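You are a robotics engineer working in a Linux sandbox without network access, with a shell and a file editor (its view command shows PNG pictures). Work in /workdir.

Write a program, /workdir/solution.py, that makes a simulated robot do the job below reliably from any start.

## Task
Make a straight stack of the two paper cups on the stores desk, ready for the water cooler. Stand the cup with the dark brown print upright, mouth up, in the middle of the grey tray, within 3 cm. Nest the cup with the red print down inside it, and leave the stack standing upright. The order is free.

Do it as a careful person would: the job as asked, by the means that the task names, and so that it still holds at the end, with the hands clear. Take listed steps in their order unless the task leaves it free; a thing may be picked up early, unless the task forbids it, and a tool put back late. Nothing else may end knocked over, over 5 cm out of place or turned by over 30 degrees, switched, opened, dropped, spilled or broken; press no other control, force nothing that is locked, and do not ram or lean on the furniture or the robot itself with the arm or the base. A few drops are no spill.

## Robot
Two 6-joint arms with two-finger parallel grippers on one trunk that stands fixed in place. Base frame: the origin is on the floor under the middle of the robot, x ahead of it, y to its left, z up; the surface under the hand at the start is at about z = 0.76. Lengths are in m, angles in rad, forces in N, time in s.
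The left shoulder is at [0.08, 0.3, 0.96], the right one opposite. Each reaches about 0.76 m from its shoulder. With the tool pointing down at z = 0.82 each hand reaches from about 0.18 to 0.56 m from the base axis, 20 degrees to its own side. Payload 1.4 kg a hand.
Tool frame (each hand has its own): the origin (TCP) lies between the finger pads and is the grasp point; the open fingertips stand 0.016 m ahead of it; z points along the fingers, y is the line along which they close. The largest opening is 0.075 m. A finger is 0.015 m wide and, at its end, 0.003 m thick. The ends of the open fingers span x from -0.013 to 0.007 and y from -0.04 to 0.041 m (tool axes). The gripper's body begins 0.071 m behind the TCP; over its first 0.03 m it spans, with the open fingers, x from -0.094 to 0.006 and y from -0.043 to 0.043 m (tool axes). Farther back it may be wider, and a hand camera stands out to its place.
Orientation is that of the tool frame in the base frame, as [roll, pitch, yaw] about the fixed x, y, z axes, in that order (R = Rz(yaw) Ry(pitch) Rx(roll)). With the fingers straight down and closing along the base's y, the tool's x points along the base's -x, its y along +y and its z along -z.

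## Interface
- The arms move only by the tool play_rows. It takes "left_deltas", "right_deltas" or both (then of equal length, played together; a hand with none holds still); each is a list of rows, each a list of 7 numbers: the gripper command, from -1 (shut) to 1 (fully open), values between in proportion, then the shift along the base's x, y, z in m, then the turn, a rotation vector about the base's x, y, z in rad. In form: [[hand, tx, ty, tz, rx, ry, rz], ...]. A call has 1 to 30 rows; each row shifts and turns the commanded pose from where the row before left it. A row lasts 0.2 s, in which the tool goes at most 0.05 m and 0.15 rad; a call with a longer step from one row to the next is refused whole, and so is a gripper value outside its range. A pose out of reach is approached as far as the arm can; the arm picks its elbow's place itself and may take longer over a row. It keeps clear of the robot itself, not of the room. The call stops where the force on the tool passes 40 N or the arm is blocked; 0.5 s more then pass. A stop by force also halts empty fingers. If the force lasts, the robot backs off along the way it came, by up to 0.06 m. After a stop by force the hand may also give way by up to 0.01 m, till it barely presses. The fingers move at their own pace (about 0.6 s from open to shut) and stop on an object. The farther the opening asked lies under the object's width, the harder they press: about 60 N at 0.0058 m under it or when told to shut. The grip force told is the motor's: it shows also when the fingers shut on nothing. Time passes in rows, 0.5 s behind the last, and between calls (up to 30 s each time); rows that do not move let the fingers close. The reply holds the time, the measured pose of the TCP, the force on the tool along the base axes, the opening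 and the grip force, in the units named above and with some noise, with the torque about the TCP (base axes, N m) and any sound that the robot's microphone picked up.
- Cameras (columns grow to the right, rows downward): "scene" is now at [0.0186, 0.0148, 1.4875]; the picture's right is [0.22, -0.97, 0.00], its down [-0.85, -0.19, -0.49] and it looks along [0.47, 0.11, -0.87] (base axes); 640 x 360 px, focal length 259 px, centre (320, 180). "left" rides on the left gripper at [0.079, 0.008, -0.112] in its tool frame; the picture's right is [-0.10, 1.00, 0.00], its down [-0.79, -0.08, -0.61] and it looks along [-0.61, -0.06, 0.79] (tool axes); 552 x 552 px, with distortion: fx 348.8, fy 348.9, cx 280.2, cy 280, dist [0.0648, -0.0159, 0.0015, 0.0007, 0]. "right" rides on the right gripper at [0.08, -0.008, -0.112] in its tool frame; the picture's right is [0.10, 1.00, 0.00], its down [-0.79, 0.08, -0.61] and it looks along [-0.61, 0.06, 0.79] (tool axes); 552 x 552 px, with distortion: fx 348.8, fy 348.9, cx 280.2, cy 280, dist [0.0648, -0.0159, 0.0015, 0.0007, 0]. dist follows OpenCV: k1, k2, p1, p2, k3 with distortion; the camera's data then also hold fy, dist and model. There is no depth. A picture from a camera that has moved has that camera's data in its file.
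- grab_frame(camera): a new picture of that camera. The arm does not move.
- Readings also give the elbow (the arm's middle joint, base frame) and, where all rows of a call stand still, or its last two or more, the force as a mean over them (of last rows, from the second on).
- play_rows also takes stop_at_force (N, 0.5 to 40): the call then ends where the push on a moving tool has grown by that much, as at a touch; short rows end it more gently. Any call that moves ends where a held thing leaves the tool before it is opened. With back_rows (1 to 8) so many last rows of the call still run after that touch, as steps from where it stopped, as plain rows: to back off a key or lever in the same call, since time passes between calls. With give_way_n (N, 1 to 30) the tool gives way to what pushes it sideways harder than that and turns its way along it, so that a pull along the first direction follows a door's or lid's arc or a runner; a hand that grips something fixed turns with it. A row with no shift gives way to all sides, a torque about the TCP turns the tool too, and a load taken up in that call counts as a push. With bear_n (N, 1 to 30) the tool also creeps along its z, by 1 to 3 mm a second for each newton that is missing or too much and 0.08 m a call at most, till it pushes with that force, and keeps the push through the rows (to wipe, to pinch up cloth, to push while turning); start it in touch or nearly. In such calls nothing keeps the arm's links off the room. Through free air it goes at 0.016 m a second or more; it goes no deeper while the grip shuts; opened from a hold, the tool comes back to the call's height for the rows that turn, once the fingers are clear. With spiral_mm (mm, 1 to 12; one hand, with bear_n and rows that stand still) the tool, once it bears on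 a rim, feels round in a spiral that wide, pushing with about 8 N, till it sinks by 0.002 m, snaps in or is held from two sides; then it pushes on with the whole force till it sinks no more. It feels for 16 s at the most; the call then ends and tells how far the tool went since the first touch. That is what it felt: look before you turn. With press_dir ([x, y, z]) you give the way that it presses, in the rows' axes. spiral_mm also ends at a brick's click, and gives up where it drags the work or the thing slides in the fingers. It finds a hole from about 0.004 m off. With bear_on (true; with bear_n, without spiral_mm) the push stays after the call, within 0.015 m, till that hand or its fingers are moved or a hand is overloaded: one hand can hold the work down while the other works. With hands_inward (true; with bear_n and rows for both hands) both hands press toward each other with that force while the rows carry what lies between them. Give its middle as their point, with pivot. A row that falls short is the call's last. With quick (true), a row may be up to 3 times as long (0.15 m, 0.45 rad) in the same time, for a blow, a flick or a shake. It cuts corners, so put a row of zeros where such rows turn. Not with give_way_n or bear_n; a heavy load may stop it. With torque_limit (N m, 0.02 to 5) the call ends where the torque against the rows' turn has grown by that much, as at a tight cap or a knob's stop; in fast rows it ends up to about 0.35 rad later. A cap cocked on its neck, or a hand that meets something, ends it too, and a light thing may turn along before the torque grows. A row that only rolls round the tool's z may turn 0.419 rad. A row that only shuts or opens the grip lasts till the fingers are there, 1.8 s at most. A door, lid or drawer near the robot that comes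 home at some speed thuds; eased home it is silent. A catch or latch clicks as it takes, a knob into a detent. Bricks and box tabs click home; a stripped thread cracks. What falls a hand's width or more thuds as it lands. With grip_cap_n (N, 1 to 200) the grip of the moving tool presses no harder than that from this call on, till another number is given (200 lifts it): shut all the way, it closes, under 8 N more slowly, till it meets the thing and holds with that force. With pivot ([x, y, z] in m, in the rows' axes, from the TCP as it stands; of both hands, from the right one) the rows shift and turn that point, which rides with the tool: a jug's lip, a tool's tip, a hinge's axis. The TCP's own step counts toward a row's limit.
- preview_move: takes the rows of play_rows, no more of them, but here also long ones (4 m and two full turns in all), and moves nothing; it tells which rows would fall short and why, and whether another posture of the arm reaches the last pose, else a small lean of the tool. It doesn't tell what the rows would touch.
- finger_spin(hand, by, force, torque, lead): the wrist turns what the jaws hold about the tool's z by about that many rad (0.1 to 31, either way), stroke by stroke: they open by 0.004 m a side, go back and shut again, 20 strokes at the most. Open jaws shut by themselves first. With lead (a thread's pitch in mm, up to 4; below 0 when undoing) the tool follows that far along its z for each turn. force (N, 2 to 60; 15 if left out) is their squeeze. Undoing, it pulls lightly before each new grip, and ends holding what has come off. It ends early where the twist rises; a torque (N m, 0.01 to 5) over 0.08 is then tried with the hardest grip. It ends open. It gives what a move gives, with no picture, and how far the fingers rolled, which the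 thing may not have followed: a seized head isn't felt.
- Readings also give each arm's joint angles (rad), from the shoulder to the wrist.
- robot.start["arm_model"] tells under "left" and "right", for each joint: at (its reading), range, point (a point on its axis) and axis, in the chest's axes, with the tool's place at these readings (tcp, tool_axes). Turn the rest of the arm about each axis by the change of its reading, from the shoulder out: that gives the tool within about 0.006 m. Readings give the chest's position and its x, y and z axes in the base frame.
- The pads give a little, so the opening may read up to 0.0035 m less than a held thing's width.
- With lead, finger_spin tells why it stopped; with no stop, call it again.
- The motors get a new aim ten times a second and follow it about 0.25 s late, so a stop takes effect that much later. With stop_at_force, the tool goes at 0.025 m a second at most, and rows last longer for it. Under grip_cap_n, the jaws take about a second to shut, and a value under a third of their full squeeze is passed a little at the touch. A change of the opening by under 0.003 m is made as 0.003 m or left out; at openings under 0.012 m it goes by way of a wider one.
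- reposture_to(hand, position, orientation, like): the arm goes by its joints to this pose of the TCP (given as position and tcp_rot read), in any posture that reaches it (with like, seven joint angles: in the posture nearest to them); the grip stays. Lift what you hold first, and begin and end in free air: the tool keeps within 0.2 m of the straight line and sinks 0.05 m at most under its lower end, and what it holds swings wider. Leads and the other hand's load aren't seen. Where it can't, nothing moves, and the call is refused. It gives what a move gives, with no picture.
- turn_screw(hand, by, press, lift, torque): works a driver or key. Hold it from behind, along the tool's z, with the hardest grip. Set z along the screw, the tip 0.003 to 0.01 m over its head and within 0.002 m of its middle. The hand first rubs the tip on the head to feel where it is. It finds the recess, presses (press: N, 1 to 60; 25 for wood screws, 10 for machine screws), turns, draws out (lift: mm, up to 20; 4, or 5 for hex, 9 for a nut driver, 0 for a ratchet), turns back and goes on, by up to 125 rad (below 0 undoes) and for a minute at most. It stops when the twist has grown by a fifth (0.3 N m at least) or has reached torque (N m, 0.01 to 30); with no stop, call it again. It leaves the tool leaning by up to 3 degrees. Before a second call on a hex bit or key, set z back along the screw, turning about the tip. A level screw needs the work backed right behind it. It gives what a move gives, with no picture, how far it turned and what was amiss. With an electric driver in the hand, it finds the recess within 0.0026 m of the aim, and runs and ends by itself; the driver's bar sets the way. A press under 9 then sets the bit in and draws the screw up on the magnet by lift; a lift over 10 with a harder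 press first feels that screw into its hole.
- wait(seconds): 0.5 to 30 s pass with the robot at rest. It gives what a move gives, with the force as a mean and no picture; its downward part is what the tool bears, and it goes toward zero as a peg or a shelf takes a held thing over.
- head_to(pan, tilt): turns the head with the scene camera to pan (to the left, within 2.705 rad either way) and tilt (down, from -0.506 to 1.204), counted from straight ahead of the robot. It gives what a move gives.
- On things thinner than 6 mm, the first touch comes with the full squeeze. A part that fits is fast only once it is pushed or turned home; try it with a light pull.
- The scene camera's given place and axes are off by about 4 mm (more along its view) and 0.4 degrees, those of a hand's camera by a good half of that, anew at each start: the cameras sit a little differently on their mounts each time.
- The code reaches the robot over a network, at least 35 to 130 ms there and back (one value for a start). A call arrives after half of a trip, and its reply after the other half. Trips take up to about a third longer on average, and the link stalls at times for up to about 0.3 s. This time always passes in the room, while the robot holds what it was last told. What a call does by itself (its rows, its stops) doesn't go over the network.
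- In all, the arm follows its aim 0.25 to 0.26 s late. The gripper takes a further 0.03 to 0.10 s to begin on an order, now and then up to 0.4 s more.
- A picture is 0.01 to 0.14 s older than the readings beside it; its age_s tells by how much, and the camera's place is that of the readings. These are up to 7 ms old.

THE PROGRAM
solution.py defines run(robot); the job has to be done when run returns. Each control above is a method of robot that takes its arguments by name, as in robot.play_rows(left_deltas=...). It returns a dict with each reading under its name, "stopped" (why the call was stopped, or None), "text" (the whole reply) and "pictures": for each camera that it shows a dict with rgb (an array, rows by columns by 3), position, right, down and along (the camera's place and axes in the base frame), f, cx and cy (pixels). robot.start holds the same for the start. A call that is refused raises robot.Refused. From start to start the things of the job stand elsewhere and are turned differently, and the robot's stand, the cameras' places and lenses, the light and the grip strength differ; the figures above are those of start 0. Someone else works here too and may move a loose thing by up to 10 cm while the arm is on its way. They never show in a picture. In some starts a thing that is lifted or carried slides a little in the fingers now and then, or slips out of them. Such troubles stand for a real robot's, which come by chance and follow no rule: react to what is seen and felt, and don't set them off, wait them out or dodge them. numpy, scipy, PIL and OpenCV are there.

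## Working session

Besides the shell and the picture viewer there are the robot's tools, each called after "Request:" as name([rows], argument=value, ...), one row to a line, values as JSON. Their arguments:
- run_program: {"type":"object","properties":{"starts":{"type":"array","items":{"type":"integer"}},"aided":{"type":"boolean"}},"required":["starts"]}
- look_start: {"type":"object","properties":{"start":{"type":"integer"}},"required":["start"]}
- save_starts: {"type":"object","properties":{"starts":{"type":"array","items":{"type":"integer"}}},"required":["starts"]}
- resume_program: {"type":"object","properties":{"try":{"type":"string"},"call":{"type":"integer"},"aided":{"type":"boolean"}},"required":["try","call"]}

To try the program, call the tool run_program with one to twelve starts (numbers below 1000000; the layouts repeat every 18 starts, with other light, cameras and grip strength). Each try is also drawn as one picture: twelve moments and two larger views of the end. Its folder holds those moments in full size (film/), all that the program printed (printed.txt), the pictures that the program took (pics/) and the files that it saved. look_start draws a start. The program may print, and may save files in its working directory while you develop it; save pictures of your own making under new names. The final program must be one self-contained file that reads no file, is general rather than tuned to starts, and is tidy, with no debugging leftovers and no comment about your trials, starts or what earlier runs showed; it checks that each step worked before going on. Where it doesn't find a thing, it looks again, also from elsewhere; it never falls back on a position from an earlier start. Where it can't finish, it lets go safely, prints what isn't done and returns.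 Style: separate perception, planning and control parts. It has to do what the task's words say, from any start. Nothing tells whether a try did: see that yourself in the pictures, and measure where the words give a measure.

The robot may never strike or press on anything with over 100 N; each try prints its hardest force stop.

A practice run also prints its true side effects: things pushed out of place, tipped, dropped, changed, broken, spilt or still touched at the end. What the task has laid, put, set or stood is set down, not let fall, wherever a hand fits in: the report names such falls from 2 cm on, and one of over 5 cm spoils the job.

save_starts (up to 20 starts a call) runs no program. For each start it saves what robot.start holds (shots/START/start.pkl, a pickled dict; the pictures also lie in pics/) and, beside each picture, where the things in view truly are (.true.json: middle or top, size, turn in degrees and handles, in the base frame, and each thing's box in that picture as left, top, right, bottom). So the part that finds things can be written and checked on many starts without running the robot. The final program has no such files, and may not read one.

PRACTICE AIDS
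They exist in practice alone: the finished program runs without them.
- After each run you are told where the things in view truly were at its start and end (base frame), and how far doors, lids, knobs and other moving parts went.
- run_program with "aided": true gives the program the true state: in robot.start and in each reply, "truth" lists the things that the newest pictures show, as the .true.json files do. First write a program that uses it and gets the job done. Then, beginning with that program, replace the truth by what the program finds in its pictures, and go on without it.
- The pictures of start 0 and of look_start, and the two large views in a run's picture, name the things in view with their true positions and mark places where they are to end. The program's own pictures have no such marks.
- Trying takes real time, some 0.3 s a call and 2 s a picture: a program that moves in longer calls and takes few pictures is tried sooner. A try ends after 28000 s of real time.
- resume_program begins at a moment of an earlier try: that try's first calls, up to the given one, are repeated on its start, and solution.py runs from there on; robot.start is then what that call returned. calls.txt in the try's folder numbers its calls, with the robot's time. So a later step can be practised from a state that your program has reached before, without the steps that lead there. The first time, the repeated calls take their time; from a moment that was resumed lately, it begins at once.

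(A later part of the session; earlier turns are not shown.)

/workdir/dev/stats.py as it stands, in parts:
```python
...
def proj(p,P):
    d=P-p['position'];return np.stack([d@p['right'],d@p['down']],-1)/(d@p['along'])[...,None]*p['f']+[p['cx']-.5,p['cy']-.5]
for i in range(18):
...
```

```bash
cd /workdir/dev; cat > p0_common.py <<'E'
"""Stand the brown paper cup in the middle of the grey tray and nest the red one in it.

The cups are wider than the jaws open, so they are carried by a pinch on the wall at the rim.
The file has four parts: perception, planning, control, and the job that ties them together.
"""
from dataclasses import dataclass, replace

import cv2
import numpy as np
from scipy.spatial.transform import Rotation

HANDS = ("left", "right")
UP = np.array([0.0, 0.0, 1.0])
DESK_Z = 0.76

CUP_HEIGHT = 0.112
CUP_FOOT_RADIUS = 0.029
CUP_TOP_RADIUS = 0.0425
CUP_RIM_RADIUS = 0.045
CUP_TAPER = (CUP_TOP_RADIUS - CUP_FOOT_RADIUS) / CUP_HEIGHT
CUP_SLEEVE = (0.022, 0.090)
CUP_BAND = (0.046, 0.066)

TRAY_HALF = np.array([0.095, 0.070])
TRAY_CORNER = 0.025
TRAY_FLANGE = 0.010
TRAY_HEIGHT = 0.050
TRAY_FLOOR = 0.004


def unit(v):
    v = np.asarray(v, float)
    return v / np.maximum(np.linalg.norm(v, axis=-1, keepdims=True), 1e-12)


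def turn(vector):
    return Rotation.from_rotvec(vector).as_matrix()


def turn_vector(matrix):
    return Rotation.from_matrix(matrix).as_rotvec()


def angle_between(a, b):
    return float(np.arccos(np.clip(np.dot(unit(a), unit(b)), -1.0, 1.0)))


def turn_onto(a, b):
    """The smallest rotation that takes direction a to direction b."""
    axis = np.cross(a, b)
    if np.linalg.norm(axis) < 1e-9:
        axis = across(a)[0]
    return turn(unit(axis) * angle_between(a, b))


def across(axis):
    """Two unit vectors at right angles to the axis and to each other."""
    first = unit(np.cross([0.0, 1.0, 0.0] if abs(axis[1]) < 0.9 else [0.0, 0.0, 1.0], axis))
    return first, np.cross(axis, first)


def pose(rotation, position):
    matrix = np.eye(4)
    matrix[:3, :3], matrix[:3, 3] = rotation, position
    return matrix


def shifted(matrix, shift):
    return pose(matrix[:3, :3], matrix[:3, 3] + shift)


def transform(matrix, points):
    return points @ matrix[:3, :3].T + matrix[:3, 3]


def wall_radius(height):
    return CUP_FOOT_RADIUS + CUP_TAPER * height


@dataclass
class Cup:
    """A cup by the middle of its foot and its axis from foot to mouth."""
    foot: np.ndarray
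    axis: np.ndarray
    colour: str = ""
    quality: float = 0.0

    @property
    def middle(self):
        return self.foot + self.axis * CUP_HEIGHT / 2

    @property
    def mouth(self):
        return self.foot + self.axis * CUP_HEIGHT

    @property
    def tilt(self):
        return angle_between(self.axis, UP)

    def moved(self, matrix):
        return replace(self, foot=transform(matrix, self.foot), axis=matrix[:3, :3] @ self.axis)


@dataclass
class Tray:
    centre: np.ndarray
    yaw: float
    quality: float = 0.0

    @property
    def floor(self):
        return np.array([*self.centre, DESK_Z + TRAY_FLOOR])

    def edge_distance(self, points):
        """Level distance of points from the tray's outline, negative inside it."""
        local = (points[..., :2] - self.centre) @ turn(self.yaw * UP)[:2, :2]
        q = np.abs(local) - (TRAY_HALF - TRAY_CORNER)
        return np.linalg.norm(np.maximum(q, 0), axis=-1) + np.minimum(q.max(-1), 0) - TRAY_CORNER


E
cat > p1_perception.py <<'E'
# ---------------------------------------------------------------------------------------------
# Perception
# ---------------------------------------------------------------------------------------------

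NOTHING, PAPER, SLEEVE, BAND, MOUTH = range(5)


def ramp(value, low, high):
    return np.clip((value - low) / (high - low), 0.0, 1.0)


class View:
    """One picture with its camera model and its colour classes, each from 0 to 1."""

    def __init__(self, picture):
        self.origin = np.array(picture["position"], float)
        self.axes = np.array([picture[key] for key in ("right", "down", "along")], float)
        self.focal = np.array([picture["f"], picture.get("fy", picture["f"])], float)
        self.centre = np.array([picture["cx"], picture["cy"]], float) - 0.5
        self.dist = np.array(picture.get("dist", np.zeros(5)), float)
        self.rgb = np.asarray(picture["rgb"], np.float32)[..., :3] + 4.0
        self.size = np.array(self.rgb.shape[1::-1])
        self._classify()

    def _classify(self):
        smooth = cv2.GaussianBlur(self.rgb, (0, 0), 0.6)
        red, blue = np.log(smooth[..., 0] / smooth[..., 1]), np.log(smooth[..., 2] / smooth[..., 1])
        light = smooth.mean(2)
        desk = (red < -0.3) & (blue < -0.08)
        neutral = (abs(red) < 0.18) & (abs(blue) < 0.2) & (light > 30) & (light < 245)
        if neutral.sum() > 500:
            red, blue = red - np.median(red[neutral]), blue - np.median(blue[neutral])
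        self.redness = red
        self.light = light / np.median(light[desk] if desk.sum() > 2000 else light)
        self.green = ramp(-red, 0.15, 0.35)
        self.warm = ramp(red - 0.5 * blue, 0.14, 0.34) * ramp(red, -0.05, 0.10)
        plain = (1 - self.warm) * (1 - self.green) * ramp(blue, 0.35, 0.2) * ramp(blue, -0.35, -0.2)
        self.dark = plain * ramp(self.light, 0.95, 0.65)
        self.pale = plain - self.dark

    def project(self, points):
        local = (points - self.origin) @ self.axes.T
        x, y = np.moveaxis(np.clip(local[..., :2] / np.maximum(local[..., 2:], 1e-3), -2.0, 2.0), -1, 0)
        k1, k2, p1, p2, k3 = self.dist
        r2 = x * x + y * y
        gain = 1 + r2 * (k1 + r2 * (k2 + r2 * k3))
        bent = np.stack([x * gain + 2 * p1 * x * y + p2 * (r2 + 2 * x * x),
                         y * gain + 2 * p2 * x * y + p1 * (r2 + 2 * y * y)], -1)
        return bent * self.focal + self.centre

    def rays(self, pixels):
        bent = ((pixels - self.centre) / self.focal).reshape(-1, 1, 2)
        flat = cv2.undistortPoints(bent, np.eye(3), self.dist).reshape(-1, 2)
        return unit(np.column_stack([flat, np.ones(len(flat))]) @ self.axes)

    def on_level(self, pixels, z):
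        rays = self.rays(pixels)
        return self.origin + rays * ((z - self.origin[2]) / np.minimum(rays[:, 2], -1e-3))[:, None]

    def shows(self, pixels):
        return np.all((pixels >= 1) & (pixels <= self.size - 2), axis=-1)

    @staticmethod
    def sample(image, pixels):
        """Interpolated values at a two-dimensional array of pixel positions."""
        return cv2.remap(image, pixels.astype(np.float32), None, cv2.INTER_LINEAR)

    def pixels_round(self, cups, margin, count):
        """An even grid of about count pixels that covers the cups and a margin (m) round them."""
        corners = []
        for cup in cups:
            ring = circle(cup.axis, np.linspace(0, 2 * np.pi, 12, endpoint=False))
            corners += [cup.foot - margin * cup.axis + ring * (CUP_FOOT_RADIUS + margin),
                        cup.mouth + margin * cup.axis + ring * (CUP_RIM_RADIUS + margin)]
        outline = np.clip(self.project(np.vstack(corners)), -self.size, 2 * self.size)
        mask = np.zeros(self.rgb.shape[:2], np.uint8)
        cv2.fillConvexPoly(mask, cv2.convexHull(outline.round().astype(np.int32)), 1)
        step = max(1, int(round(np.sqrt(mask.sum() / count))))
        return np.argwhere(mask[::step, ::step])[:, ::-1] * step


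def circle(axis, angles):
    first, second = across(axis)
    return np.cos(angles)[:, None] * first + np.sin(angles)[:, None] * second


def cast(origin, rays, feet, axes):
    """For each cup pose (rows) and each ray (columns), the part of the cup that the ray meets."""
    rays, axes, eye = (np.asarray(a, np.float32) for a in (rays, axes, origin - feet))
    eye_height = np.sum(eye * axes, 1, keepdims=True)
    eye_square = np.sum(eye * eye, 1, keepdims=True)
    climb, approach = axes @ rays.T, eye @ rays.T
    climb[np.abs(climb) < 1e-5] = 1e-5
    eye_radius = wall_radius(eye_height)
    a = np.maximum(1 - climb * climb * (1 + CUP_TAPER ** 2), 1e-5)
    b = approach - climb * (eye_height + CUP_TAPER * eye_radius)
    root = b * b - a * (eye_square - eye_height ** 2 - eye_radius ** 2)
    height = eye_height - climb * (b + np.sqrt(np.maximum(root, 0))) / a
    parts = ((height > 0) & (height < CUP_HEIGHT)).astype(np.uint8)
    parts += (height > CUP_SLEEVE[0]) & (height < CUP_SLEEVE[1])
    parts += (height > CUP_BAND[0]) & (height < CUP_BAND[1])
    parts *= root > 0
    above = eye_height > CUP_HEIGHT
    end = np.where(above, CUP_HEIGHT, 0.0).astype(np.float32)
    end_radius = np.where(above, CUP_RIM_RADIUS, CUP_FOOT_RADIUS * (eye_height < 0)).astype(np.float32)
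    way = (end - eye_height) / climb
    on_end = (way > 0) & (eye_square + way * (2 * approach + way) - end ** 2 < end_radius ** 2)
    return np.where(on_end, np.where(above, MOUTH, PAPER).astype(np.uint8), parts)


def part_evidence(view, pixels):
    """How much each pixel's colour speaks for each part of a cup. Dark may be the robot: no say."""
    column, row = pixels.T
    warm, pale, dark = (image[row, column] for image in (view.warm, view.pale, view.dark))
    other = 1 - warm - pale - dark
    paper = 0.5 * pale - 0.5 * warm - other
    return np.array([0 * warm, paper, 1.5 * warm - 0.7 * pale - other - 0.1 * dark,
                     1.5 * warm - 0.2 * pale - other - 0.1 * dark, paper - 0.1 * dark], np.float32)


def match(view, pixels, feet, axes, behind=None):
    """Colour agreement of each cup pose, per pixel of the area looked at."""
    evidence, rays = part_evidence(view, pixels), view.rays(pixels)
    columns = np.arange(len(pixels))
    for cup in behind or ():
        evidence = evidence - evidence[cast(view.origin, rays, cup.foot[None], cup.axis[None])[0], columns]
        evidence[NOTHING] = 0
    scores = [evidence[cast(view.origin, rays, feet[i:i + 200], axes[i:i + 200]), columns].mean(1)
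              for i in range(0, len(feet), 200)]
    return np.concatenate(scores)


def vary(cup, changes):
    """Feet and axes of the cup shifted (three numbers) and leant about its middle (two more)."""
    first, second = across(cup.axis)
    axes = unit(cup.axis + changes[:, 3:4] * first + changes[:, 4:5] * second)
    return cup.middle + changes[:, :3] - axes * CUP_HEIGHT / 2, axes


def search_cup(view, guess, spread, behind=None):
    """Cross-entropy search for the change of pose, within the spread, that best fits the colours."""
    generator = np.random.default_rng(0)
    mean, covariance = np.zeros(5), np.eye(5)
    for _ in range(7):
        draws = generator.multivariate_normal(mean, covariance, 300)
        (foot,), (axis,) = vary(guess, mean[None] * spread)
        margin = 0.004 + 1.5 * np.max(np.sqrt(np.diag(covariance)) * spread * [1, 1, 1, 0.06, 0.06])
        pixels = view.pixels_round([Cup(foot, axis)], margin, 1500)
        if len(pixels) < 50:
            return None
        scores = match(view, pixels, *vary(guess, draws * spread), behind) - 0.002 * np.sum(draws ** 2, 1)
        best = draws[np.argsort(scores)[-30:]]
        mean, covariance = best.mean(0), 0.8 * np.cov(best.T) + 0.2 * covariance
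    return mean * spread


def cup_contours(origin, cup):
    """Visible contour points in the cup's frame, with the next point along each contour, a point
    on its inner side, and whether that side is warm (the sleeve) or pale (bare paper)."""
    first, second = across(cup.axis)
    eye = (origin - cup.foot) @ np.column_stack([first, second, cup.axis])
    facing = np.arctan2(eye[1], eye[0])
    half = np.arccos(np.clip(wall_radius(eye[2]) / max(np.hypot(*eye[:2]), 1e-6), -1, 1))
    rows = []

    def point(angle, height, radius):
        return radius * np.cos(facing + angle), radius * np.sin(facing + angle), height

    def arc(angles, height, radius, inner_height, inner_radius, warm):
        rows.extend((*point(a, height, radius), *point(a + 0.01, height, radius),
                     *point(a, inner_height, inner_radius), warm) for a in angles)

    near = np.linspace(-0.85, 0.85, 18) * half
    if half > 0.3:
        for height, inward in zip(CUP_SLEEVE, (0.003, -0.003)):
            radius = wall_radius(height) + 0.0007
            arc(near, height, radius, height + inward, radius, 1)
        for side in (-half, half):
            for height in np.linspace(0.004, CUP_HEIGHT - 0.008, 16):
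                warm = CUP_SLEEVE[0] < height < CUP_SLEEVE[1]
                radius = wall_radius(height) + 0.0007 * warm
                rows.append((*point(side, height, radius),
                             *point(side, height + 0.001, radius + 0.001 * CUP_TAPER),
                             *point(0.5 * side, height, radius), warm))
    far = np.linspace(half, 2 * np.pi - half, 36)
    rim_height = CUP_HEIGHT - 0.001
    if eye[2] > CUP_HEIGHT:
        arc(far, rim_height, CUP_RIM_RADIUS, rim_height, CUP_RIM_RADIUS - 0.003, 0)
    else:
        arc(near, rim_height, CUP_RIM_RADIUS, rim_height - 0.003, CUP_RIM_RADIUS, 0)
    if eye[2] < 0:
        arc(far[::2], 0.0, CUP_FOOT_RADIUS, 0.0, CUP_FOOT_RADIUS - 0.003, 0)
    elif half > 0.3:
        arc(near[::2], 0.0, CUP_FOOT_RADIUS, 0.003, CUP_FOOT_RADIUS, 0)
    rows = np.array(rows)
    return rows[:, :3], rows[:, 3:6], rows[:, 6:9], rows[:, 9] > 0


def find_edges(view, pixels, normals, warm, reach):
    """Offset along each outward normal to the likeliest colour edge, and how sure that edge is."""
    steps = np.arange(-reach - 2.0, reach + 2.01, 0.5)
    lines = pixels[:, None] + steps[None, :, None] * normals[:, None]
    colour, is_warm, is_pale, is_dark = (view.sample(image, lines) for image in
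                                         (view.rgb, view.warm, view.pale, view.dark))
    slope = np.linalg.norm(colour[:, 5:-3] - colour[:, 3:-5], axis=2)
    inside = np.where(warm[:, None], is_warm, is_pale)
    brighter = ramp(colour[:, 2:-6].sum(2) / colour[:, 6:-2].sum(2), 1.05, 1.25)
    leaves = np.maximum(1 - inside[:, 8:], brighter * ~warm[:, None]) * (1 - 0.8 * is_dark[:, 8:])
    fitting = inside[:, :-8] * leaves
    peak = np.zeros(slope.shape, bool)
    peak[:, 1:-1] = (slope[:, 1:-1] >= slope[:, :-2]) & (slope[:, 1:-1] > slope[:, 2:])
    strength = peak * fitting * np.tanh(slope / 20) * np.exp(-0.5 * (steps[4:-4] / reach) ** 2)
    rows, best = np.arange(len(pixels)), np.clip(strength.argmax(1), 1, slope.shape[1] - 2)
    before, at, after = (slope[rows, best + k] for k in (-1, 0, 1))
    fine = np.clip(0.25 * (after - before) / np.maximum(2 * at - before - after, 1e-3), -0.25, 0.25)
    return steps[4:-4][best] + fine, strength[rows, best] * view.shows(pixels)


def fit_edges(view, guess, change, spread):
    """Refines a change of pose by robust least squares on the cup's contours."""
    first = across(guess.axis)[0]

    def place(values, local):
        (foot,), (axis,) = vary(guess, values[None])
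        side = unit(first - axis * np.dot(first, axis))
        return view.project(foot + local @ np.array([side, np.cross(axis, side), axis]))

    per_mm = view.focal[0] * 0.001 / np.linalg.norm(guess.middle - view.origin)
    for reach in np.maximum(np.array([5.0, 4.0, 3.0, 2.0, 1.5]) * per_mm, [2.5, 2.0, 2.0, 1.5, 1.5]):
        (foot,), (axis,) = vary(guess, change[None])
        side = unit(first - axis * np.dot(first, axis))
        frame = pose(np.column_stack([side, np.cross(axis, side), axis]), foot)
        points, ahead, inner, warm = cup_contours(transform(np.linalg.inv(frame), view.origin), Cup(0 * UP, UP))
        pixels = place(change, points)
        normals = unit(place(change, ahead) - pixels)[:, ::-1] * [1, -1]
        normals *= np.where(np.sum(normals * (place(change, inner) - pixels), 1) > 0, -1, 1)[:, None]
        offsets, weights = find_edges(view, pixels, normals, warm, round(2 * reach) / 2)
        slopes = np.column_stack([np.sum((place(change + 1e-4 * row, points) - pixels) * normals, 1) / 1e-4
                                  for row in np.eye(5)])
        step = np.zeros(5)
        for _ in range(4):
            misses = offsets - slopes @ step
            trust = 0.3 * weights / (1 + (misses / (0.4 * reach)) ** 2) / max(0.5, 0.5 * per_mm) ** 2
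            step = np.linalg.solve((slopes.T * trust) @ slopes + np.diag(spread ** -2.0),
                                   (slopes.T * trust) @ offsets - change / spread ** 2)
        change = change + step
    return change


def judge_cup(view, cup):
    """Fills in how well the picture bears out this cup (0 to 1) and the colour of its print."""
    pixels = view.pixels_round([cup], 0.002, 4000)
    if len(pixels) < 50:
        return replace(cup, quality=0.0)
    parts = cast(view.origin, view.rays(pixels), cup.foot[None], cup.axis[None])[0]
    column, row = pixels.T
    warm, pale, dark, redness = (image[row, column] for image in (view.warm, view.pale, view.dark, view.redness))

    def share(values, chosen):
        return values[chosen].sum() / max(chosen.sum() - 0.7 * dark[chosen].sum(), 8)

    printed = (parts == SLEEVE) | (parts == BAND)
    quality = min(share(warm, printed), share(pale, (parts == PAPER) | (parts == MOUTH)))
    tones = redness[printed & (warm > 0.5)]
    colour = "" if len(tones) < 12 else "red" if np.percentile(tones, 92) > 0.56 else "brown"
    return replace(cup, colour=colour, quality=float(quality))


def fit_cup(view, guess, level, height, lean, behind=None):
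    """The cup near a guess that may be off by about level and height (m) and lean (rad)."""
    spread = np.array([level, level, height, lean, lean])
    change = search_cup(view, guess, spread, behind)
    if change is None:
        return replace(guess, quality=0.0)
    (foot,), (axis,) = vary(guess, fit_edges(view, guess, change, spread)[None])
    return judge_cup(view, Cup(foot, axis))


def tray_outline(inset):
    """Points round the tray's top, inset (m) from its outer edge, in the tray's frame."""
    straight, points = TRAY_HALF - TRAY_CORNER, []
    radius = TRAY_CORNER - inset
    for quarter, signs in enumerate(([1, 1], [-1, 1], [-1, -1], [1, -1])):
        angles = (quarter + np.array([0.2, 0.5, 0.8])) * np.pi / 2
        points += list(straight * signs + radius * np.column_stack([np.cos(angles), np.sin(angles)]))
    for sign in (-1, 1):
        points += [(x, sign * (TRAY_HALF[1] - inset)) for x in np.linspace(-1, 1, 13) * straight[0]]
        points += [(sign * (TRAY_HALF[0] - inset), y) for y in np.linspace(-1, 1, 9) * straight[1]]
    return np.array(points)


def tray_scores(view, places):
    """For rows of x, y, yaw: how much a light grey flange shows there, desk outside, grey inside."""
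    cos, sin = np.cos(places[:, 2:]), np.sin(places[:, 2:])

    def ring(inset):
        x, y = tray_outline(inset).T
        points = np.stack([places[:, :1] + cos * x - sin * y, places[:, 1:2] + sin * x + cos * y,
                           np.full((len(places), len(x)), DESK_Z + TRAY_HEIGHT)], -1)
        return view.project(points)

    outer, flange, inner = ring(-0.005), ring(TRAY_FLANGE / 2), ring(TRAY_FLANGE + 0.005)
    light = [view.sample(view.light, pixels) for pixels in (outer, flange, inner)]
    ridge = np.tanh((light[1] - light[0]) / 0.5) + np.tanh((light[1] - light[2]) / 0.5)
    grey = view.sample(view.pale, flange) * view.sample(view.pale + view.dark, inner)
    return np.mean(grey * (ridge + view.sample(view.green, outer) + 0.3), 1) / 3


def find_tray(view):
    """The tray, from a grid search over the grey parts of the desk and a finer search there."""
    x, y = np.meshgrid(np.arange(0.1, 0.95, 0.01), np.arange(-0.75, 0.75, 0.01))
    pixels = view.project(np.stack([x, y, np.full(x.shape, DESK_Z + TRAY_HEIGHT)], -1))
    grey = cv2.blur(view.sample(view.pale + view.dark, pixels), (9, 9))
    desk = cv2.blur(view.sample(view.green, pixels), (29, 29))
    spots = np.column_stack([x.ravel(), y.ravel()])[((grey > 0.6) & (desk > 0.2)).ravel()]
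    if not len(spots):
        return None
    scores = np.array([tray_scores(view, np.column_stack([spots, np.full(len(spots), yaw)]))
                       for yaw in np.arange(24) * np.pi / 24])
    generator, found = np.random.default_rng(0), []
    for _ in range(3):
        yaw, spot = np.unravel_index(scores.argmax(), scores.shape)
        place, spread = np.array([*spots[spot], yaw * np.pi / 24]), np.array([0.006, 0.006, 0.08])
        scores[:, np.linalg.norm(spots - spots[spot], axis=1) < 0.04] = -1
        for _ in range(6):
            draws = place + spread * generator.standard_normal((150, 3))
            place, spread = draws[np.argsort(tray_scores(view, draws))[-12:]].mean(0), 0.6 * spread
        found.append(Tray(place[:2], place[2], float(tray_scores(view, place[None])[0])))
    return max(found, key=lambda tray: tray.quality)


def sleeve_spots(view):
    """Places over the desk at which a patch of the sleeves' warm colours shows."""
    count, _, stats, centres = cv2.connectedComponentsWithStats((view.warm > 0.5).astype(np.uint8))
    if count < 2:
        return []
    spots = view.on_level(centres[1:], DESK_Z + 0.05)
    distances = np.linalg.norm(spots - view.origin, axis=1)
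    areas = stats[1:, cv2.CC_STAT_AREA] * (distances / view.focal[0]) ** 2
    good = (areas > 2e-4) & (areas < 0.02) & (np.hypot(spots[:, 0], spots[:, 1]) < 1.0)
    return list(spots[good][np.argsort(-areas[good])][:6])


def resting_axes():
    """Axes that a cup at rest may have: mouth up, mouth down, and on its side or leaning."""
    axes = [UP, -UP]
    for slope in (-0.5, CUP_TAPER, 0.6, 1.0):
        count = 20 if slope < 0.9 else 10
        axes += list(np.cos(slope) * circle(UP, np.arange(count) * 2 * np.pi / count) + np.sin(slope) * UP)
    return np.array(axes)


def resting_height(axes):
    """Height of a cup's middle over its lowest point."""
    rise = axes[..., 2]
    flat = np.sqrt(np.maximum(1 - rise ** 2, 0))
    return np.maximum(rise * CUP_HEIGHT / 2 + flat * CUP_FOOT_RADIUS, -rise * CUP_HEIGHT / 2 + flat * CUP_RIM_RADIUS)


def cup_at(view, spot):
    """The resting cup that explains the warm patch at a spot."""
    axes = resting_axes()
    shifts = np.array([(x, y, 0) for x in np.arange(-4, 5) * 0.011 for y in np.arange(-4, 5) * 0.011])
    heights = DESK_Z + resting_height(axes)
    middles = view.origin + (spot - view.origin) * ((heights - view.origin[2]) / (spot[2] - view.origin[2]))[:, None]
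    feet = (middles - axes * CUP_HEIGHT / 2)[:, None] + shifts
    pixels = view.pixels_round([Cup(spot - UP * CUP_HEIGHT / 2, UP)], 0.04, 1200)
    scores = match(view, pixels, feet.reshape(-1, 3), np.repeat(axes, len(shifts), 0)).reshape(feet.shape[:2])
    standing = fit_cup(view, Cup(feet[0, scores[0].argmax()], UP), 0.01, 0.002, 0.01)
    kind, place = np.unravel_index(scores.argmax(), scores.shape)
    if kind == 0:
        return standing
    fallen = fit_cup(view, Cup(feet[kind, place], axes[kind]), 0.01, 0.005, 0.2)
    marks = match(view, pixels, np.array([standing.foot, fallen.foot]), np.array([standing.axis, fallen.axis]))
    return fallen if fallen.tilt > 0.25 and marks[1] > 1.1 * marks[0] else standing


def find_cups(view):
    """All cups at rest that the picture shows, the clearest first."""
    cups = []
    for spot in sleeve_spots(view):
        cup = cup_at(view, spot)
        if cup.quality > 0.5 and cup.colour:
            cups.append(cup)
    distinct = []
    for cup in sorted(cups, key=lambda cup: -cup.quality):
        if all(np.linalg.norm(cup.middle - other.middle) > 0.03 for other in distinct):
            distinct.append(cup)
    return distinct


E
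cat > lib.py <<'E'
import os,pickle,json,glob,time,sys
D=os.path.dirname(os.path.abspath(__file__))
exec(compile(''.join(open(f).read() for f in sorted(glob.glob(D+'/p[0-9]_*.py'))),'parts','exec'))
np.set_printoptions(precision=4,suppress=True,linewidth=190)
def draw(view,cups=(),tray=None,scale=1,crop=None):
    im=cv2.resize((view.rgb-4).astype(np.uint8)[...,::-1],None,fx=scale,fy=scale,interpolation=cv2.INTER_CUBIC)
    def dots(px,col):
        for p in (px+0.5)*scale-0.5: cv2.circle(im,(int(p[0]*16),int(p[1]*16)),16,col,-1,cv2.LINE_AA,4)
    for c in cups:
        a,b=across(c.axis);pts=cup_contours(view.origin,c)[0]
        dots(view.project(c.foot+pts@np.array([a,b,c.axis])),(255,0,255) if c.colour!='red' else (255,128,0))
    if tray is not None:
        o=tray_outline(0)@turn(tray.yaw*UP)[:2,:2].T+tray.centre
        dots(view.project(np.column_stack([o,np.full(len(o),0.81)])),(0,255,255))
    if crop is not None:
        c,r=crop;c=((view.project(c)+.5)*scale).astype(int);im=cv2.copyMakeBorder(im,r,r,r,r,0);c=np.clip(c,0,np.array(im.shape[1::-1])-2*r);im=im[c[1]:c[1]+2*r,c[0]:c[0]+2*r]
    return im
def tile(ims,cols,path):
    ims=list(ims);h=max(i.shape[0] for i in ims);w=max(i.shape[1] for i in ims)
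    ims=[cv2.copyMakeBorder(i,0,h-i.shape[0],0,w-i.shape[1],0) for i in ims]
    while len(ims)%cols: ims.append(ims[0]*0)
    cv2.imwrite(path,np.vstack([np.hstack(ims[j:j+cols]) for j in range(0,len(ims),cols)]))
E
cat > t_scene.py <<'E'
from lib import *
for d in sorted(glob.glob('../shots/*'),key=lambda d:int(d.split('/')[-1])):
    s=pickle.load(open(d+'/start.pkl','rb'));t=json.load(open(d+'/pics/000_scene.true.json'))['things']
    t0=time.time();v=View(s['pictures']['scene']);cups=find_cups(v);t1=time.time();tr=find_tray(v);t2=time.time()
    tc=[np.array(x['centre']) for x in t if x['name']=='paper cup' and 'centre' in x];tt=[x for x in t if x['name']=='parts tray'][0]
    o=f"{d[9:]:>3} {t1-t0:.1f}s {t2-t1:.1f}s tray {((tr.centre-tt['centre'][:2])*1e3).round(1)} {(np.degrees(tr.yaw)-tt['yaw']+90)%180-90:.0f} q{tr.quality:.2f}"
    for c in cups:
        e=min((c.middle-x for x in tc),key=np.linalg.norm)
        o+=f" | {c.colour} y{c.middle[1]:.2f} {(e*1e3).round(1)} t{np.degrees(c.tilt):.0f} q{c.quality:.2f}"
    print(o)
E
python3 t_scene.py
```

```text
  0 0.5s 1.0s tray [  51.9 -315.6] 28 q0.47 | red y-0.20 [ 2.2 -5.4  1.6] t0 q0.87 | brown y0.19 [-2.1 -3.6  1.6] t0 q0.75
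  1 0.6s 0.9s tray [ 113.5 -346.3] 12 q0.49 | brown y-0.18 [0.5 3.8 0.8] t0 q0.81 | brown y0.23 [-1.1 -0.6 -0. ] t0 q0.74
  2 1.1s 0.7s tray [ 6.7 -5.2] 1 q0.37 | red y-0.25 [2.5 0.3 0.6] t0 q0.81 | brown y0.28 [ 2.7 -1.3  1.4] t0 q0.79
  3 0.9s 0.9s tray [-9.3  5.7] 0 q0.43 | red y-0.17 [-9.3  3.2  0.6] t0 q0.82 | brown y0.21 [-11.9   1.2   0.3] t0 q0.79 | brown y-0.41 [ 280.  -238.7    8.4] t34 q0.73
  4 0.4s 0.9s tray [-2.  -7.1] 1 q0.42 | red y-0.15 [-1.2  0.7  1.2] t0 q0.79 | brown y0.15 [-3.1 -1.3  0.5] t0 q0.75
  5 0.7s 1.0s tray [ -57.7 -470. ] -84 q0.53 | red y-0.12 [-10.4   0.8   0.8] t0 q0.85 | brown y0.27 [-8.3 -2.   0.9] t0 q0.82
  6 0.8s 1.0s tray [-11.1   6.7] -0 q0.46 | red y-0.24 [-5.2  5.6  0.3] t0 q0.85 | brown y0.13 [-6.7  1.5  0.6] t0 q0.79
  7 0.7s 0.6s tray [-407.1 -365.5] 33 q0.42 | red y-0.20 [-1.8  3.9  1.5] t0 q0.83 | brown y0.17 [-1.4  3.8  1.5] t0 q0.81
  9 0.8s 0.9s tray [  58.7 -339.3] 82 q0.51 | red y-0.18 [-1.9  3.2  1.4] t0 q0.83 | brown y0.22 [-1.   2.6  1. ] t0 q0.76
 10 1.0s 0.7s tray [-337.1 -232.1] 28 q0.44 | red y-0.40 [-2.   1.7  0.3] t0 q0.83 | brown y0.01 [-3.2 -1.8  0.9] t0 q0.71
 11 0.9s 0.9s tray [ -85.5 -459.2] 10 q0.52 | red y-0.18 [-3.8 -5.7  1.5] t0 q0.88 | brown y0.18 [-4.8 -5.2  1.6] t0 q0.77
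 12 0.7s 0.6s tray [-11.   -8.2] 0 q0.54 | red y-0.12 [-10.2  -5.6   0.4] t0 q0.85 | brown y0.26 [-12.5 -10.7   0.2] t0 q0.79 | red y-0.41 [ 279.7 -299.5    8.4] t31 q0.54
 13 0.8s 0.6s tray [-264.1 -289.8] -22 q0.53 | brown y-0.04 [ 2.2 -9.7  0.4] t0 q0.85
 14 0.4s 0.7s tray [  29.8 -506. ] -81 q0.51 | red y-0.04 [ 4.1 -3.4  0.9] t0 q0.82 | brown y0.27 [ 6.4 -4.7  0.5] t0 q0.80
 15 0.4s 1.1s tray [  64.4 -338.8] 15 q0.48 | red y-0.20 [-0.3  1.8  1. ] t0 q0.75 | brown y0.19 [-0.2  1.5  1.3] t0 q0.71
 16 1.1s 0.8s tray [ -10.6 -376.4] 5 q0.57 | red y-0.10 [-3.6  1.2  0.7] t0 q0.85 | brown y0.26 [-1.7 -1.8  0.4] t0 q0.84
 17 0.7s 1.0s tray [ 103.6 -333.9] 88 q0.66 | red y-0.14 [-10.2  -3.9   1.3] t0 q0.80 | brown y0.29 [-10.6  -3.8   1.5] t0 q0.77
 18 0.5s 0.9s tray [  52.6 -317.8] 26 q0.46 | red y-0.20 [ 3.8 -6.9  1.5] t0 q0.86 | brown y0.19 [ 0.8 -3.3  1.5] t0 q0.77
 20 1.0s 0.6s tray [-4.1 -3.3] 0 q0.45 | red y-0.25 [-4.6  1.6  0.5] t0 q0.85 | brown y0.28 [-5.1 -2.5  0.8] t0 q0.84
 31 0.9s 0.6s tray [-266.4 -278.2] -22 q0.45 | brown y-0.02 [-1.   7.8  1.3] t0 q0.77
 62 0.9s 0.6s tray [-7.9  0.7] -1 q0.48 | red y-0.25 [-4.1  0.5  0.4] t0 q0.85 | brown y0.19 [-6.2 -5.1  0.1] t0 q0.76
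```

```bash
cd /workdir/dev; cat > t_hand.py <<'E'
from lib import *
log=pickle.load(open('../runs/003_start0/log.pkl','rb'))
ims=[]
for tag,cam,d,last in log:
    v=View(d['pictures'][cam])
    tc=max([t for t in d['truth'] if t['name']=='paper cup' and 'centre' in t],key=lambda t:t['centre'][1])
    g=Cup(np.array(tc['centre'])-UP*0.056,UP)
    t0=time.time()
    c=fit_cup(v,g,0.012,0.012 if cam!='scene' else 0.003,0.08)
    print(f'{tag:8s}{cam:6s} {time.time()-t0:.2f}s',((c.middle-tc['centre'])*1e3).round(1),'axis',np.degrees(c.axis[:2]).round(1),'true tilt',tc['tilt'],c.colour,round(c.quality,2))
    if cam!='scene' and tag[:4] in('hove','lift'): ims.append(draw(v,[c],crop=(c.middle,170)))
tile(ims,4,'../pics/a.png')
E
python3 t_hand.py
```

```text
before  scene  0.09s [-3.  -4.1  3.3] axis [-0.1  0.2] true tilt 0 brown 0.75
hover25 scene  0.06s [-3.1 -4.1  3.1] axis [-0.  -0.1] true tilt 0 brown 0.74
hover25 left   0.05s [nan nan nan] axis [nan nan] true tilt 0  0.0parts:327: RuntimeWarning: divide by zero encountered in divide
parts:327: RuntimeWarning: invalid value encountered in divide
parts:197: RuntimeWarning: invalid value encountered in cast
Traceback (most recent call last):
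  File "/workdir/dev/t_hand.py", line 11, in <module>
    if cam!='scene' and tag[:4] in('hove','lift'): ims.append(draw(v,[c],crop=(c.middle,170)))
                                                              ~~~~^^^^^^^^^^^^^^^^^^^^^^^^^^^
  File "/workdir/dev/lib.py", line 11, in draw
    dots(view.project(c.foot+pts@np.array([a,b,c.axis])),(255,0,255) if c.colour!='red' else (255,128,0))
    ~~~~^^^^^^^^^^^^^^^^^^^^^^^^^^^^^^^^^^^^^^^^^^^^^^^^^^^^^^^^^^^^^^^^^^^^^^^^^^^^^^^^^^^^^^^^^^^^^^^^^
  File "/workdir/dev/lib.py", line 8, in dots
    for p in (px+0.5)*scale-0.5: cv2.circle(im,(int(p[0]*16),int(p[1]*16)),16,col,-1,cv2.LINE_AA,4)
                                                ~~~^^^^^^^^^
ValueError: cannot convert float NaN to integer
```

View /workdir/pics/a.png

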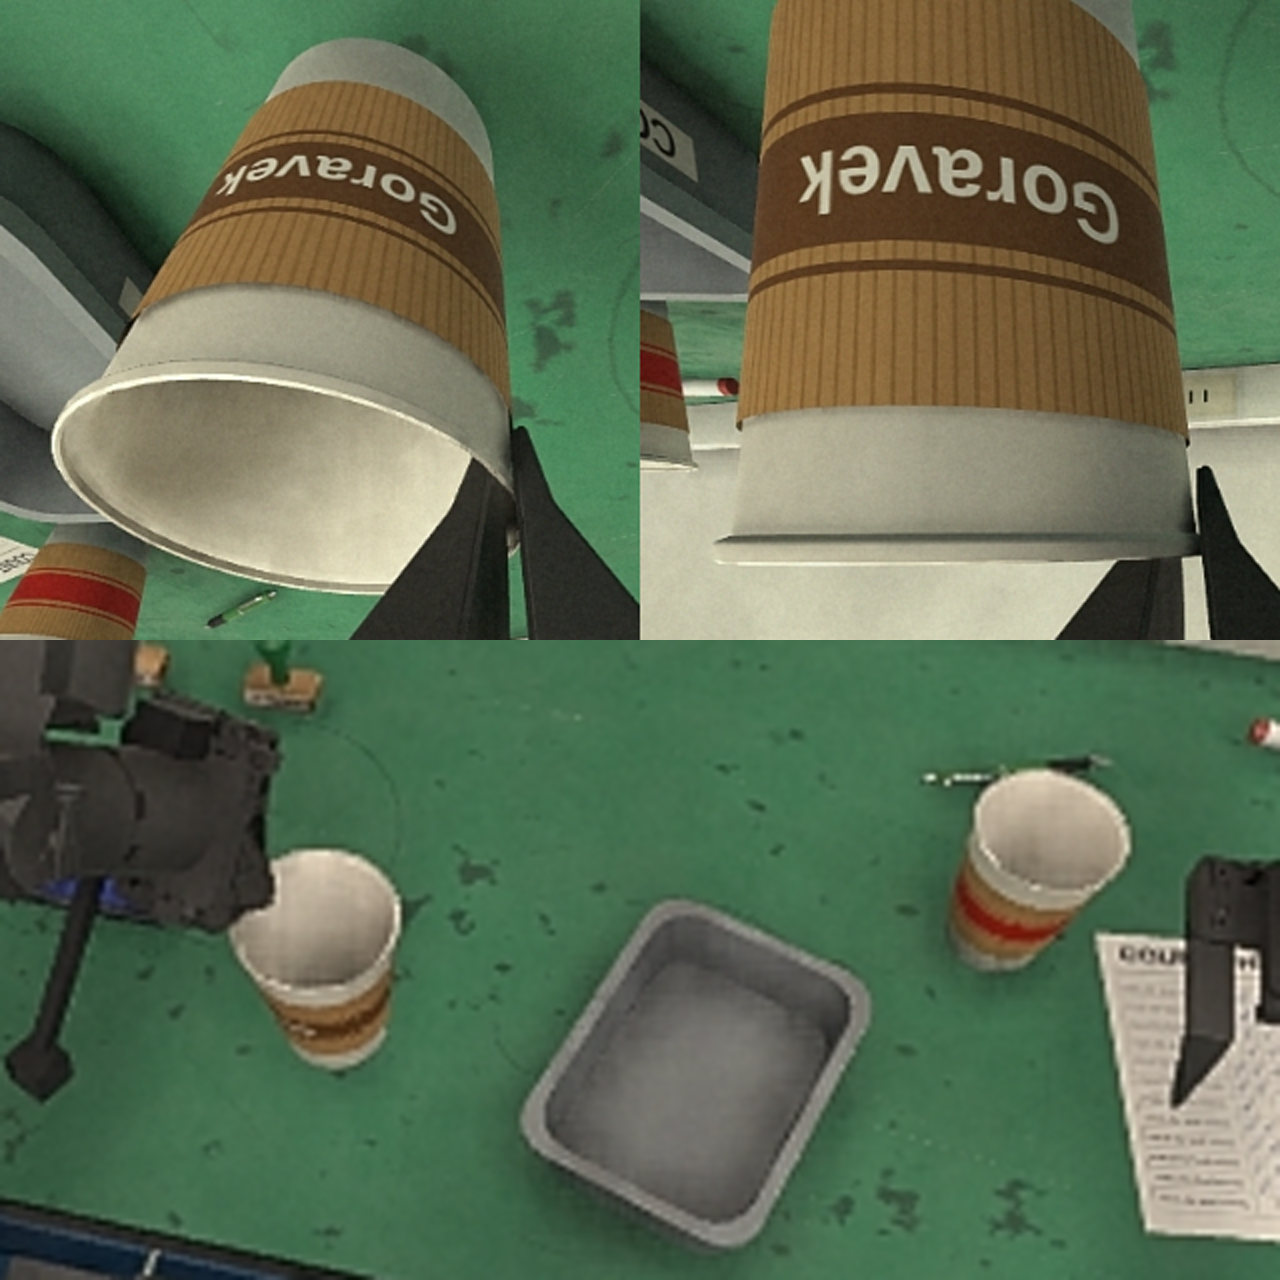

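```bash
cd /workdir/dev; python3 - <<'E'
s=open('p1_perception.py').read()
s=s.replace("colour[:, 2:-6].sum(2) / colour[:, 6:-2].sum(2)","colour[:, 2:-6].sum(2) / (colour[:, 6:-2].sum(2) + 1)")
s=s.replace("strength[rows, best] * view.shows(pixels)","strength[rows, best] * view.shows(lines).all(1)")
open('p1_perception.py','w').write(s)
E
python3 t_hand.py
```

```text
before  scene  0.09s [-3.  -4.1  3.3] axis [-0.1  0.2] true tilt 0 brown 0.75
hover25 scene  0.07s [-3.1 -4.1  3.1] axis [-0.  -0.1] true tilt 0 brown 0.74
hover25 left   0.06s [-0.7 -7.3  4.9] axis [-0.2  2. ] true tilt 0 brown 0.88
at25    left   0.06s [-0.6 -4.8  4. ] axis [0.2 2.5] true tilt 0 brown 0.91
shut25  left   0.06s [-0.6 -4.6  3.6] axis [0.9 3. ] true tilt 1 brown 0.9
lift25  scene  0.07s [-3.4 -3.9  3.3] axis [ 1.  -0.4] true tilt 1 brown 0.81
lift25  left   0.06s [ 0.4 -4.4  4.2] axis [1.3 1.7] true tilt 1 brown 0.91
open25  left   0.06s [-0.4 -5.   4.5] axis [0.1 2.2] true tilt 0 brown 0.9
before  scene  0.07s [-2.9 -4.3  3.2] axis [-0.2  0.2] true tilt 0 brown 0.78
hover45 scene  0.07s [-2.8 -4.3  2.7] axis [-0.4  0.1] true tilt 0 brown 0.78
hover45 left   0.06s [ 0.2 -7.   5.6] axis [-0.7  2.9] true tilt 0 brown 0.93
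at45    left   0.06s [-1.2 -4.4  5.3] axis [-0.3  3.2] true tilt 0 brown 0.93
shut45  left   0.06s [-1.3 -3.5  4.4] axis [0.2 4.3] true tilt 1 brown 0.94
lift45  scene  0.07s [-3.  -4.   2.7] axis [ 0.9 -0.6] true tilt 1 brown 0.8
lift45  left   0.06s [-0.5 -3.2  5.8] axis [-0.  3.] true tilt 1 brown 0.94
open45  left   0.06s [-2.9 -2.   8.3] axis [-1.9  3.9] true tilt 0 brown 0.93
before  scene  0.06s [-2.4 -3.8  3.1] axis [-0.1 -0.1] true tilt 0 brown 0.76
hover55 scene  0.06s [-1.9 -3.8  2.3] axis [-0.2 -0.1] true tilt 0 brown 0.76
hover55 left   0.06s [ 0.1 -6.2  6.1] axis [-0.8  2.8] true tilt 0 brown 0.9
at55    left   0.06s [-3.3 -2.8  6.8] axis [-2.3  3.7] true tilt 0 brown 0.94
shut55  left   0.06s [-3.  -3.5  6.6] axis [-1.3  5.9] true tilt 2 brown 0.94
lift55  scene  0.07s [-2.5 -4.2  1.8] axis [0.9 0.7] true tilt 1 brown 0.82
lift55  left   0.06s [-2.6 -3.2  6.4] axis [-1.1  4.6] true tilt 1 brown 0.94
open55  left   0.06s [-2.7 -4.4  4.8] axis [0.1 2.5] true tilt 0 brown 0.93
before  scene  0.07s [-3.4 -4.   3.3] axis [ 0.2 -0.3] true tilt 0 brown 0.77
hover0  scene  0.07s [-3.3 -4.   3.1] axis [ 0.1 -0.3] true tilt 0 brown 0.78
hover0  left   0.06s [ 0.1 -5.6  2.9] axis [0.  1.1] true tilt 0 brown 0.68
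at0     left   0.06s [ 0.3 -4.9 -1.7] axis [0.3 1.1] true tilt 0 brown 0.84
shut0   left   0.06s [ 0.  -4.9 -1.8] axis [2.7 2.9] true tilt 3 brown 0.85
lift0   scene  0.08s [-3.9 -4.3  3.1] axis [ 4.3 -1.3] true tilt 5 brown 0.87
lift0   left   0.06s [-0.9 -4.2  2.6] axis [5.4 0.4] true tilt 5 brown 0.87
open0   left   0.06s [ 0.2 -4.2  2.7] axis [0.4 1.7] true tilt 0 brown 0.79
```

View /workdir/pics/a.png

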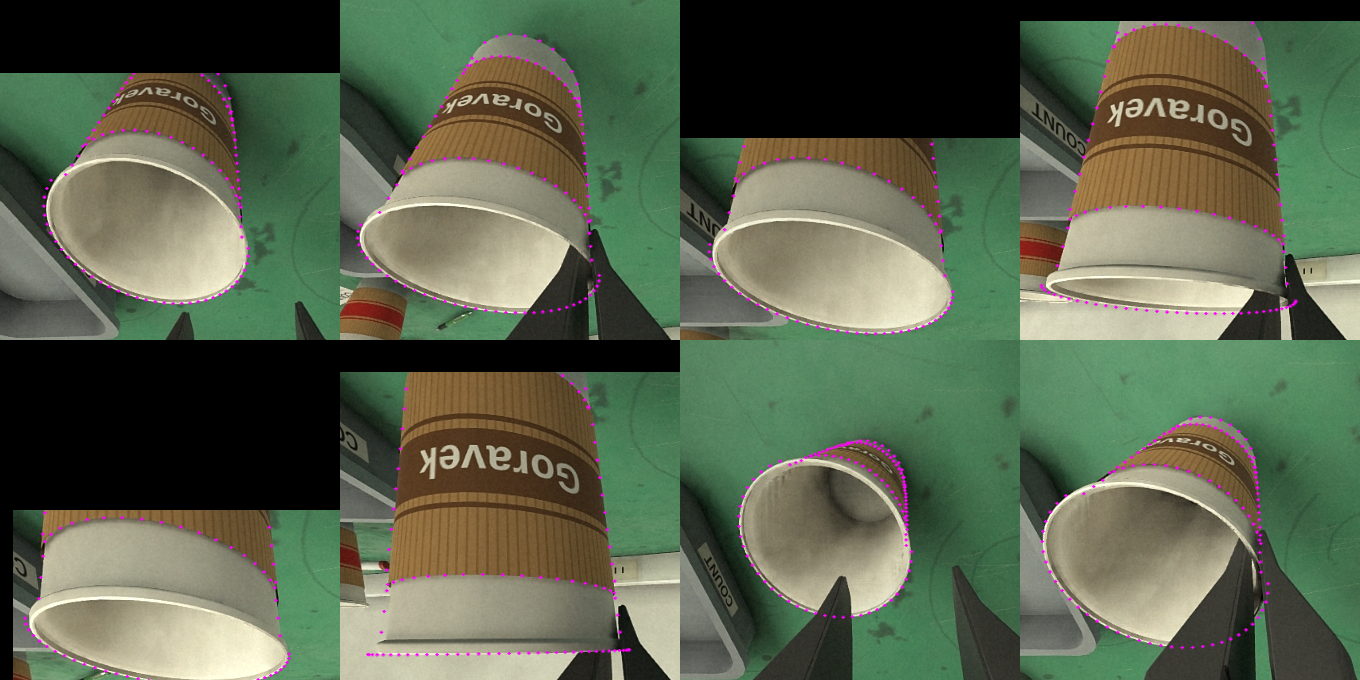

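```bash
cd /workdir/dev; python3 - <<'E'
s=open('p1_perception.py').read()
s=s.replace("0.0007","CUP_SLEEVE_GAUGE").replace("rim_height = CUP_HEIGHT - 0.001","rim_height = CUP_HEIGHT - RIMDROP")
open('p1_perception.py','w').write(s)
s=open('p0_common.py').read()
s=s.replace("CUP_BAND =","CUP_SLEEVE_GAUGE = 0.0007\nRIMDROP = 0.001\nCUP_BAND =")
open('p0_common.py','w').write(s)
E
cat > t_shape.py <<'E'
import lib
from lib import *
from scipy.optimize import least_squares
log=pickle.load(open('../runs/003_start0/log.pkl','rb'))
V=[];C=[]
for tag,cam,d,last in log:
    if cam=='scene': continue
    v=View(d['pictures'][cam]);tc=max([t for t in d['truth'] if t['name']=='paper cup' and 'centre' in t],key=lambda t:t['centre'][1])
    V.append(v);C.append(fit_cup(v,Cup(np.array(tc['centre'])-UP*0.056,UP),0.012,0.012,0.08))
def setshape(p):
    lib.CUP_FOOT_RADIUS,lib.CUP_TOP_RADIUS,lib.CUP_RIM_RADIUS,lo,hi,lib.CUP_SLEEVE_GAUGE=p;lib.CUP_SLEEVE=(lo,hi);lib.CUP_TAPER=(p[1]-p[0])/0.112
p=np.array([0.029,0.0425,0.045,0.022,0.09,0.0007])
for it in range(5):
    obs=[]
    for v,c in zip(V,C):
        pts,ah,inn,warm=cup_contours(v.origin,c);a,b=across(c.axis);M=np.array([a,b,c.axis]);f=lambda q:v.project(c.foot+q@M)
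        px=f(pts);n=unit(f(ah)-px)[:,::-1]*[1,-1];n*=np.where(np.sum(n*(f(inn)-px),1)>0,-1,1)[:,None]
        off,w=find_edges(v,px,n,warm,4.0)
        Js=[]
        for k in range(6):
            q=p.copy();q[k]+=1e-6;setshape(q);p2=cup_contours(v.origin,c)[0];setshape(p)
            Js.append(np.sum((f(p2)-px)*n,1)/1e-6)
        Jp=[]
        for k in range(5):
            (ft,),(ax,)=vary(c,np.eye(5)[k][None]*1e-5);Jp.append(np.sum((v.project(ft+pts@M@turn_onto(c.axis,ax).T)-px)*n,1)/1e-5)
        obs.append((off,w,np.array(Js).T,np.array(Jp).T))
    N=len(V);A=np.zeros((sum(len(o[0]) for o in obs),6+5*N));r=0
    for i,o in enumerate(obs): A[r:r+len(o[0]),:6]=o[2];A[r:r+len(o[0]),6+5*i:11+5*i]=o[3];r+=len(o[0])
    y=np.concatenate([o[0] for o in obs]);w=np.concatenate([o[1] for o in obs]);x=np.zeros(A.shape[1])
    for k in range(8):
        ww=w/(1+((y-A@x)/0.8)**2);x=np.linalg.solve((A.T*ww)@A+1e-3*np.eye(len(x)),(A.T*ww)@y)
    p=p+x[:6];setshape(p)
    for i in range(N):
        (ft,),(ax,)=vary(C[i],x[6+5*i:11+5*i][None]);C[i]=Cup(ft,ax)
    print(p*1e3,np.median(abs((y-A@x)[w>0.4])))
# band limits
v,c=V[12],C[12];a,b=across(c.axis);e=unit((v.origin-c.foot)-c.axis*np.dot(v.origin-c.foot,c.axis))
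z=np.arange(0.03,0.085,0.001)
P=np.array([[c.foot+c.axis*h+(turn(c.axis*an)@e)*(wall_radius(h)+0.001) for an in np.linspace(-1,1,21)] for h in z])
print([(round(h*1e3),round(float(x),2)) for h,x in zip(z,np.median(v.sample(v.redness,v.project(P)),1))])
E
python3 t_shape.py
```

```text
[30.2185 42.6958 44.6091 21.5697 89.2445  0.7144] 0.256631906132351
[30.1765 42.8973 44.7014 21.4616 88.6351  0.7537] 0.22549802276972078
[30.209  42.9617 44.7173 21.3815 88.5454  0.7279] 0.21516727182419682
[30.214  42.996  44.7462 21.3277 88.4595  0.7235] 0.22583162659877742
[30.1969 42.9801 44.7047 21.3744 88.5535  0.7286] 0.22026636419945367
[(30, 0.25), (31, 0.25), (32, 0.24), (33, 0.24), (34, 0.24), (35, 0.25), (36, 0.25), (37, 0.25), (38, 0.24), (39, 0.25), (40, 0.24), (41, 0.25), (42, 0.36), (43, 0.29), (44, 0.25), (45, 0.25), (46, 0.33), (47, 0.35), (48, 0.36), (49, 0.35), (50, 0.35), (51, 0.24), (52, 0.07), (53, 0.1), (54, 0.16), (55, 0.14), (56, 0.08), (57, 0.2), (58, 0.31), (59, 0.34), (60, 0.35), (61, 0.34), (62, 0.36), (63, 0.35), (64, 0.35), (65, 0.26), (66, 0.26), (67, 0.25), (68, 0.35), (69, 0.31), (70, 0.25), (71, 0.26), (72, 0.25), (73, 0.26), (74, 0.25), (75, 0.25), (76, 0.26), (77, 0.25), (78, 0.26), (79, 0.26), (80, 0.25), (81, 0.26), (82, 0.26), (83, 0.26), (84, 0.25), (85, 0.25)]
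```

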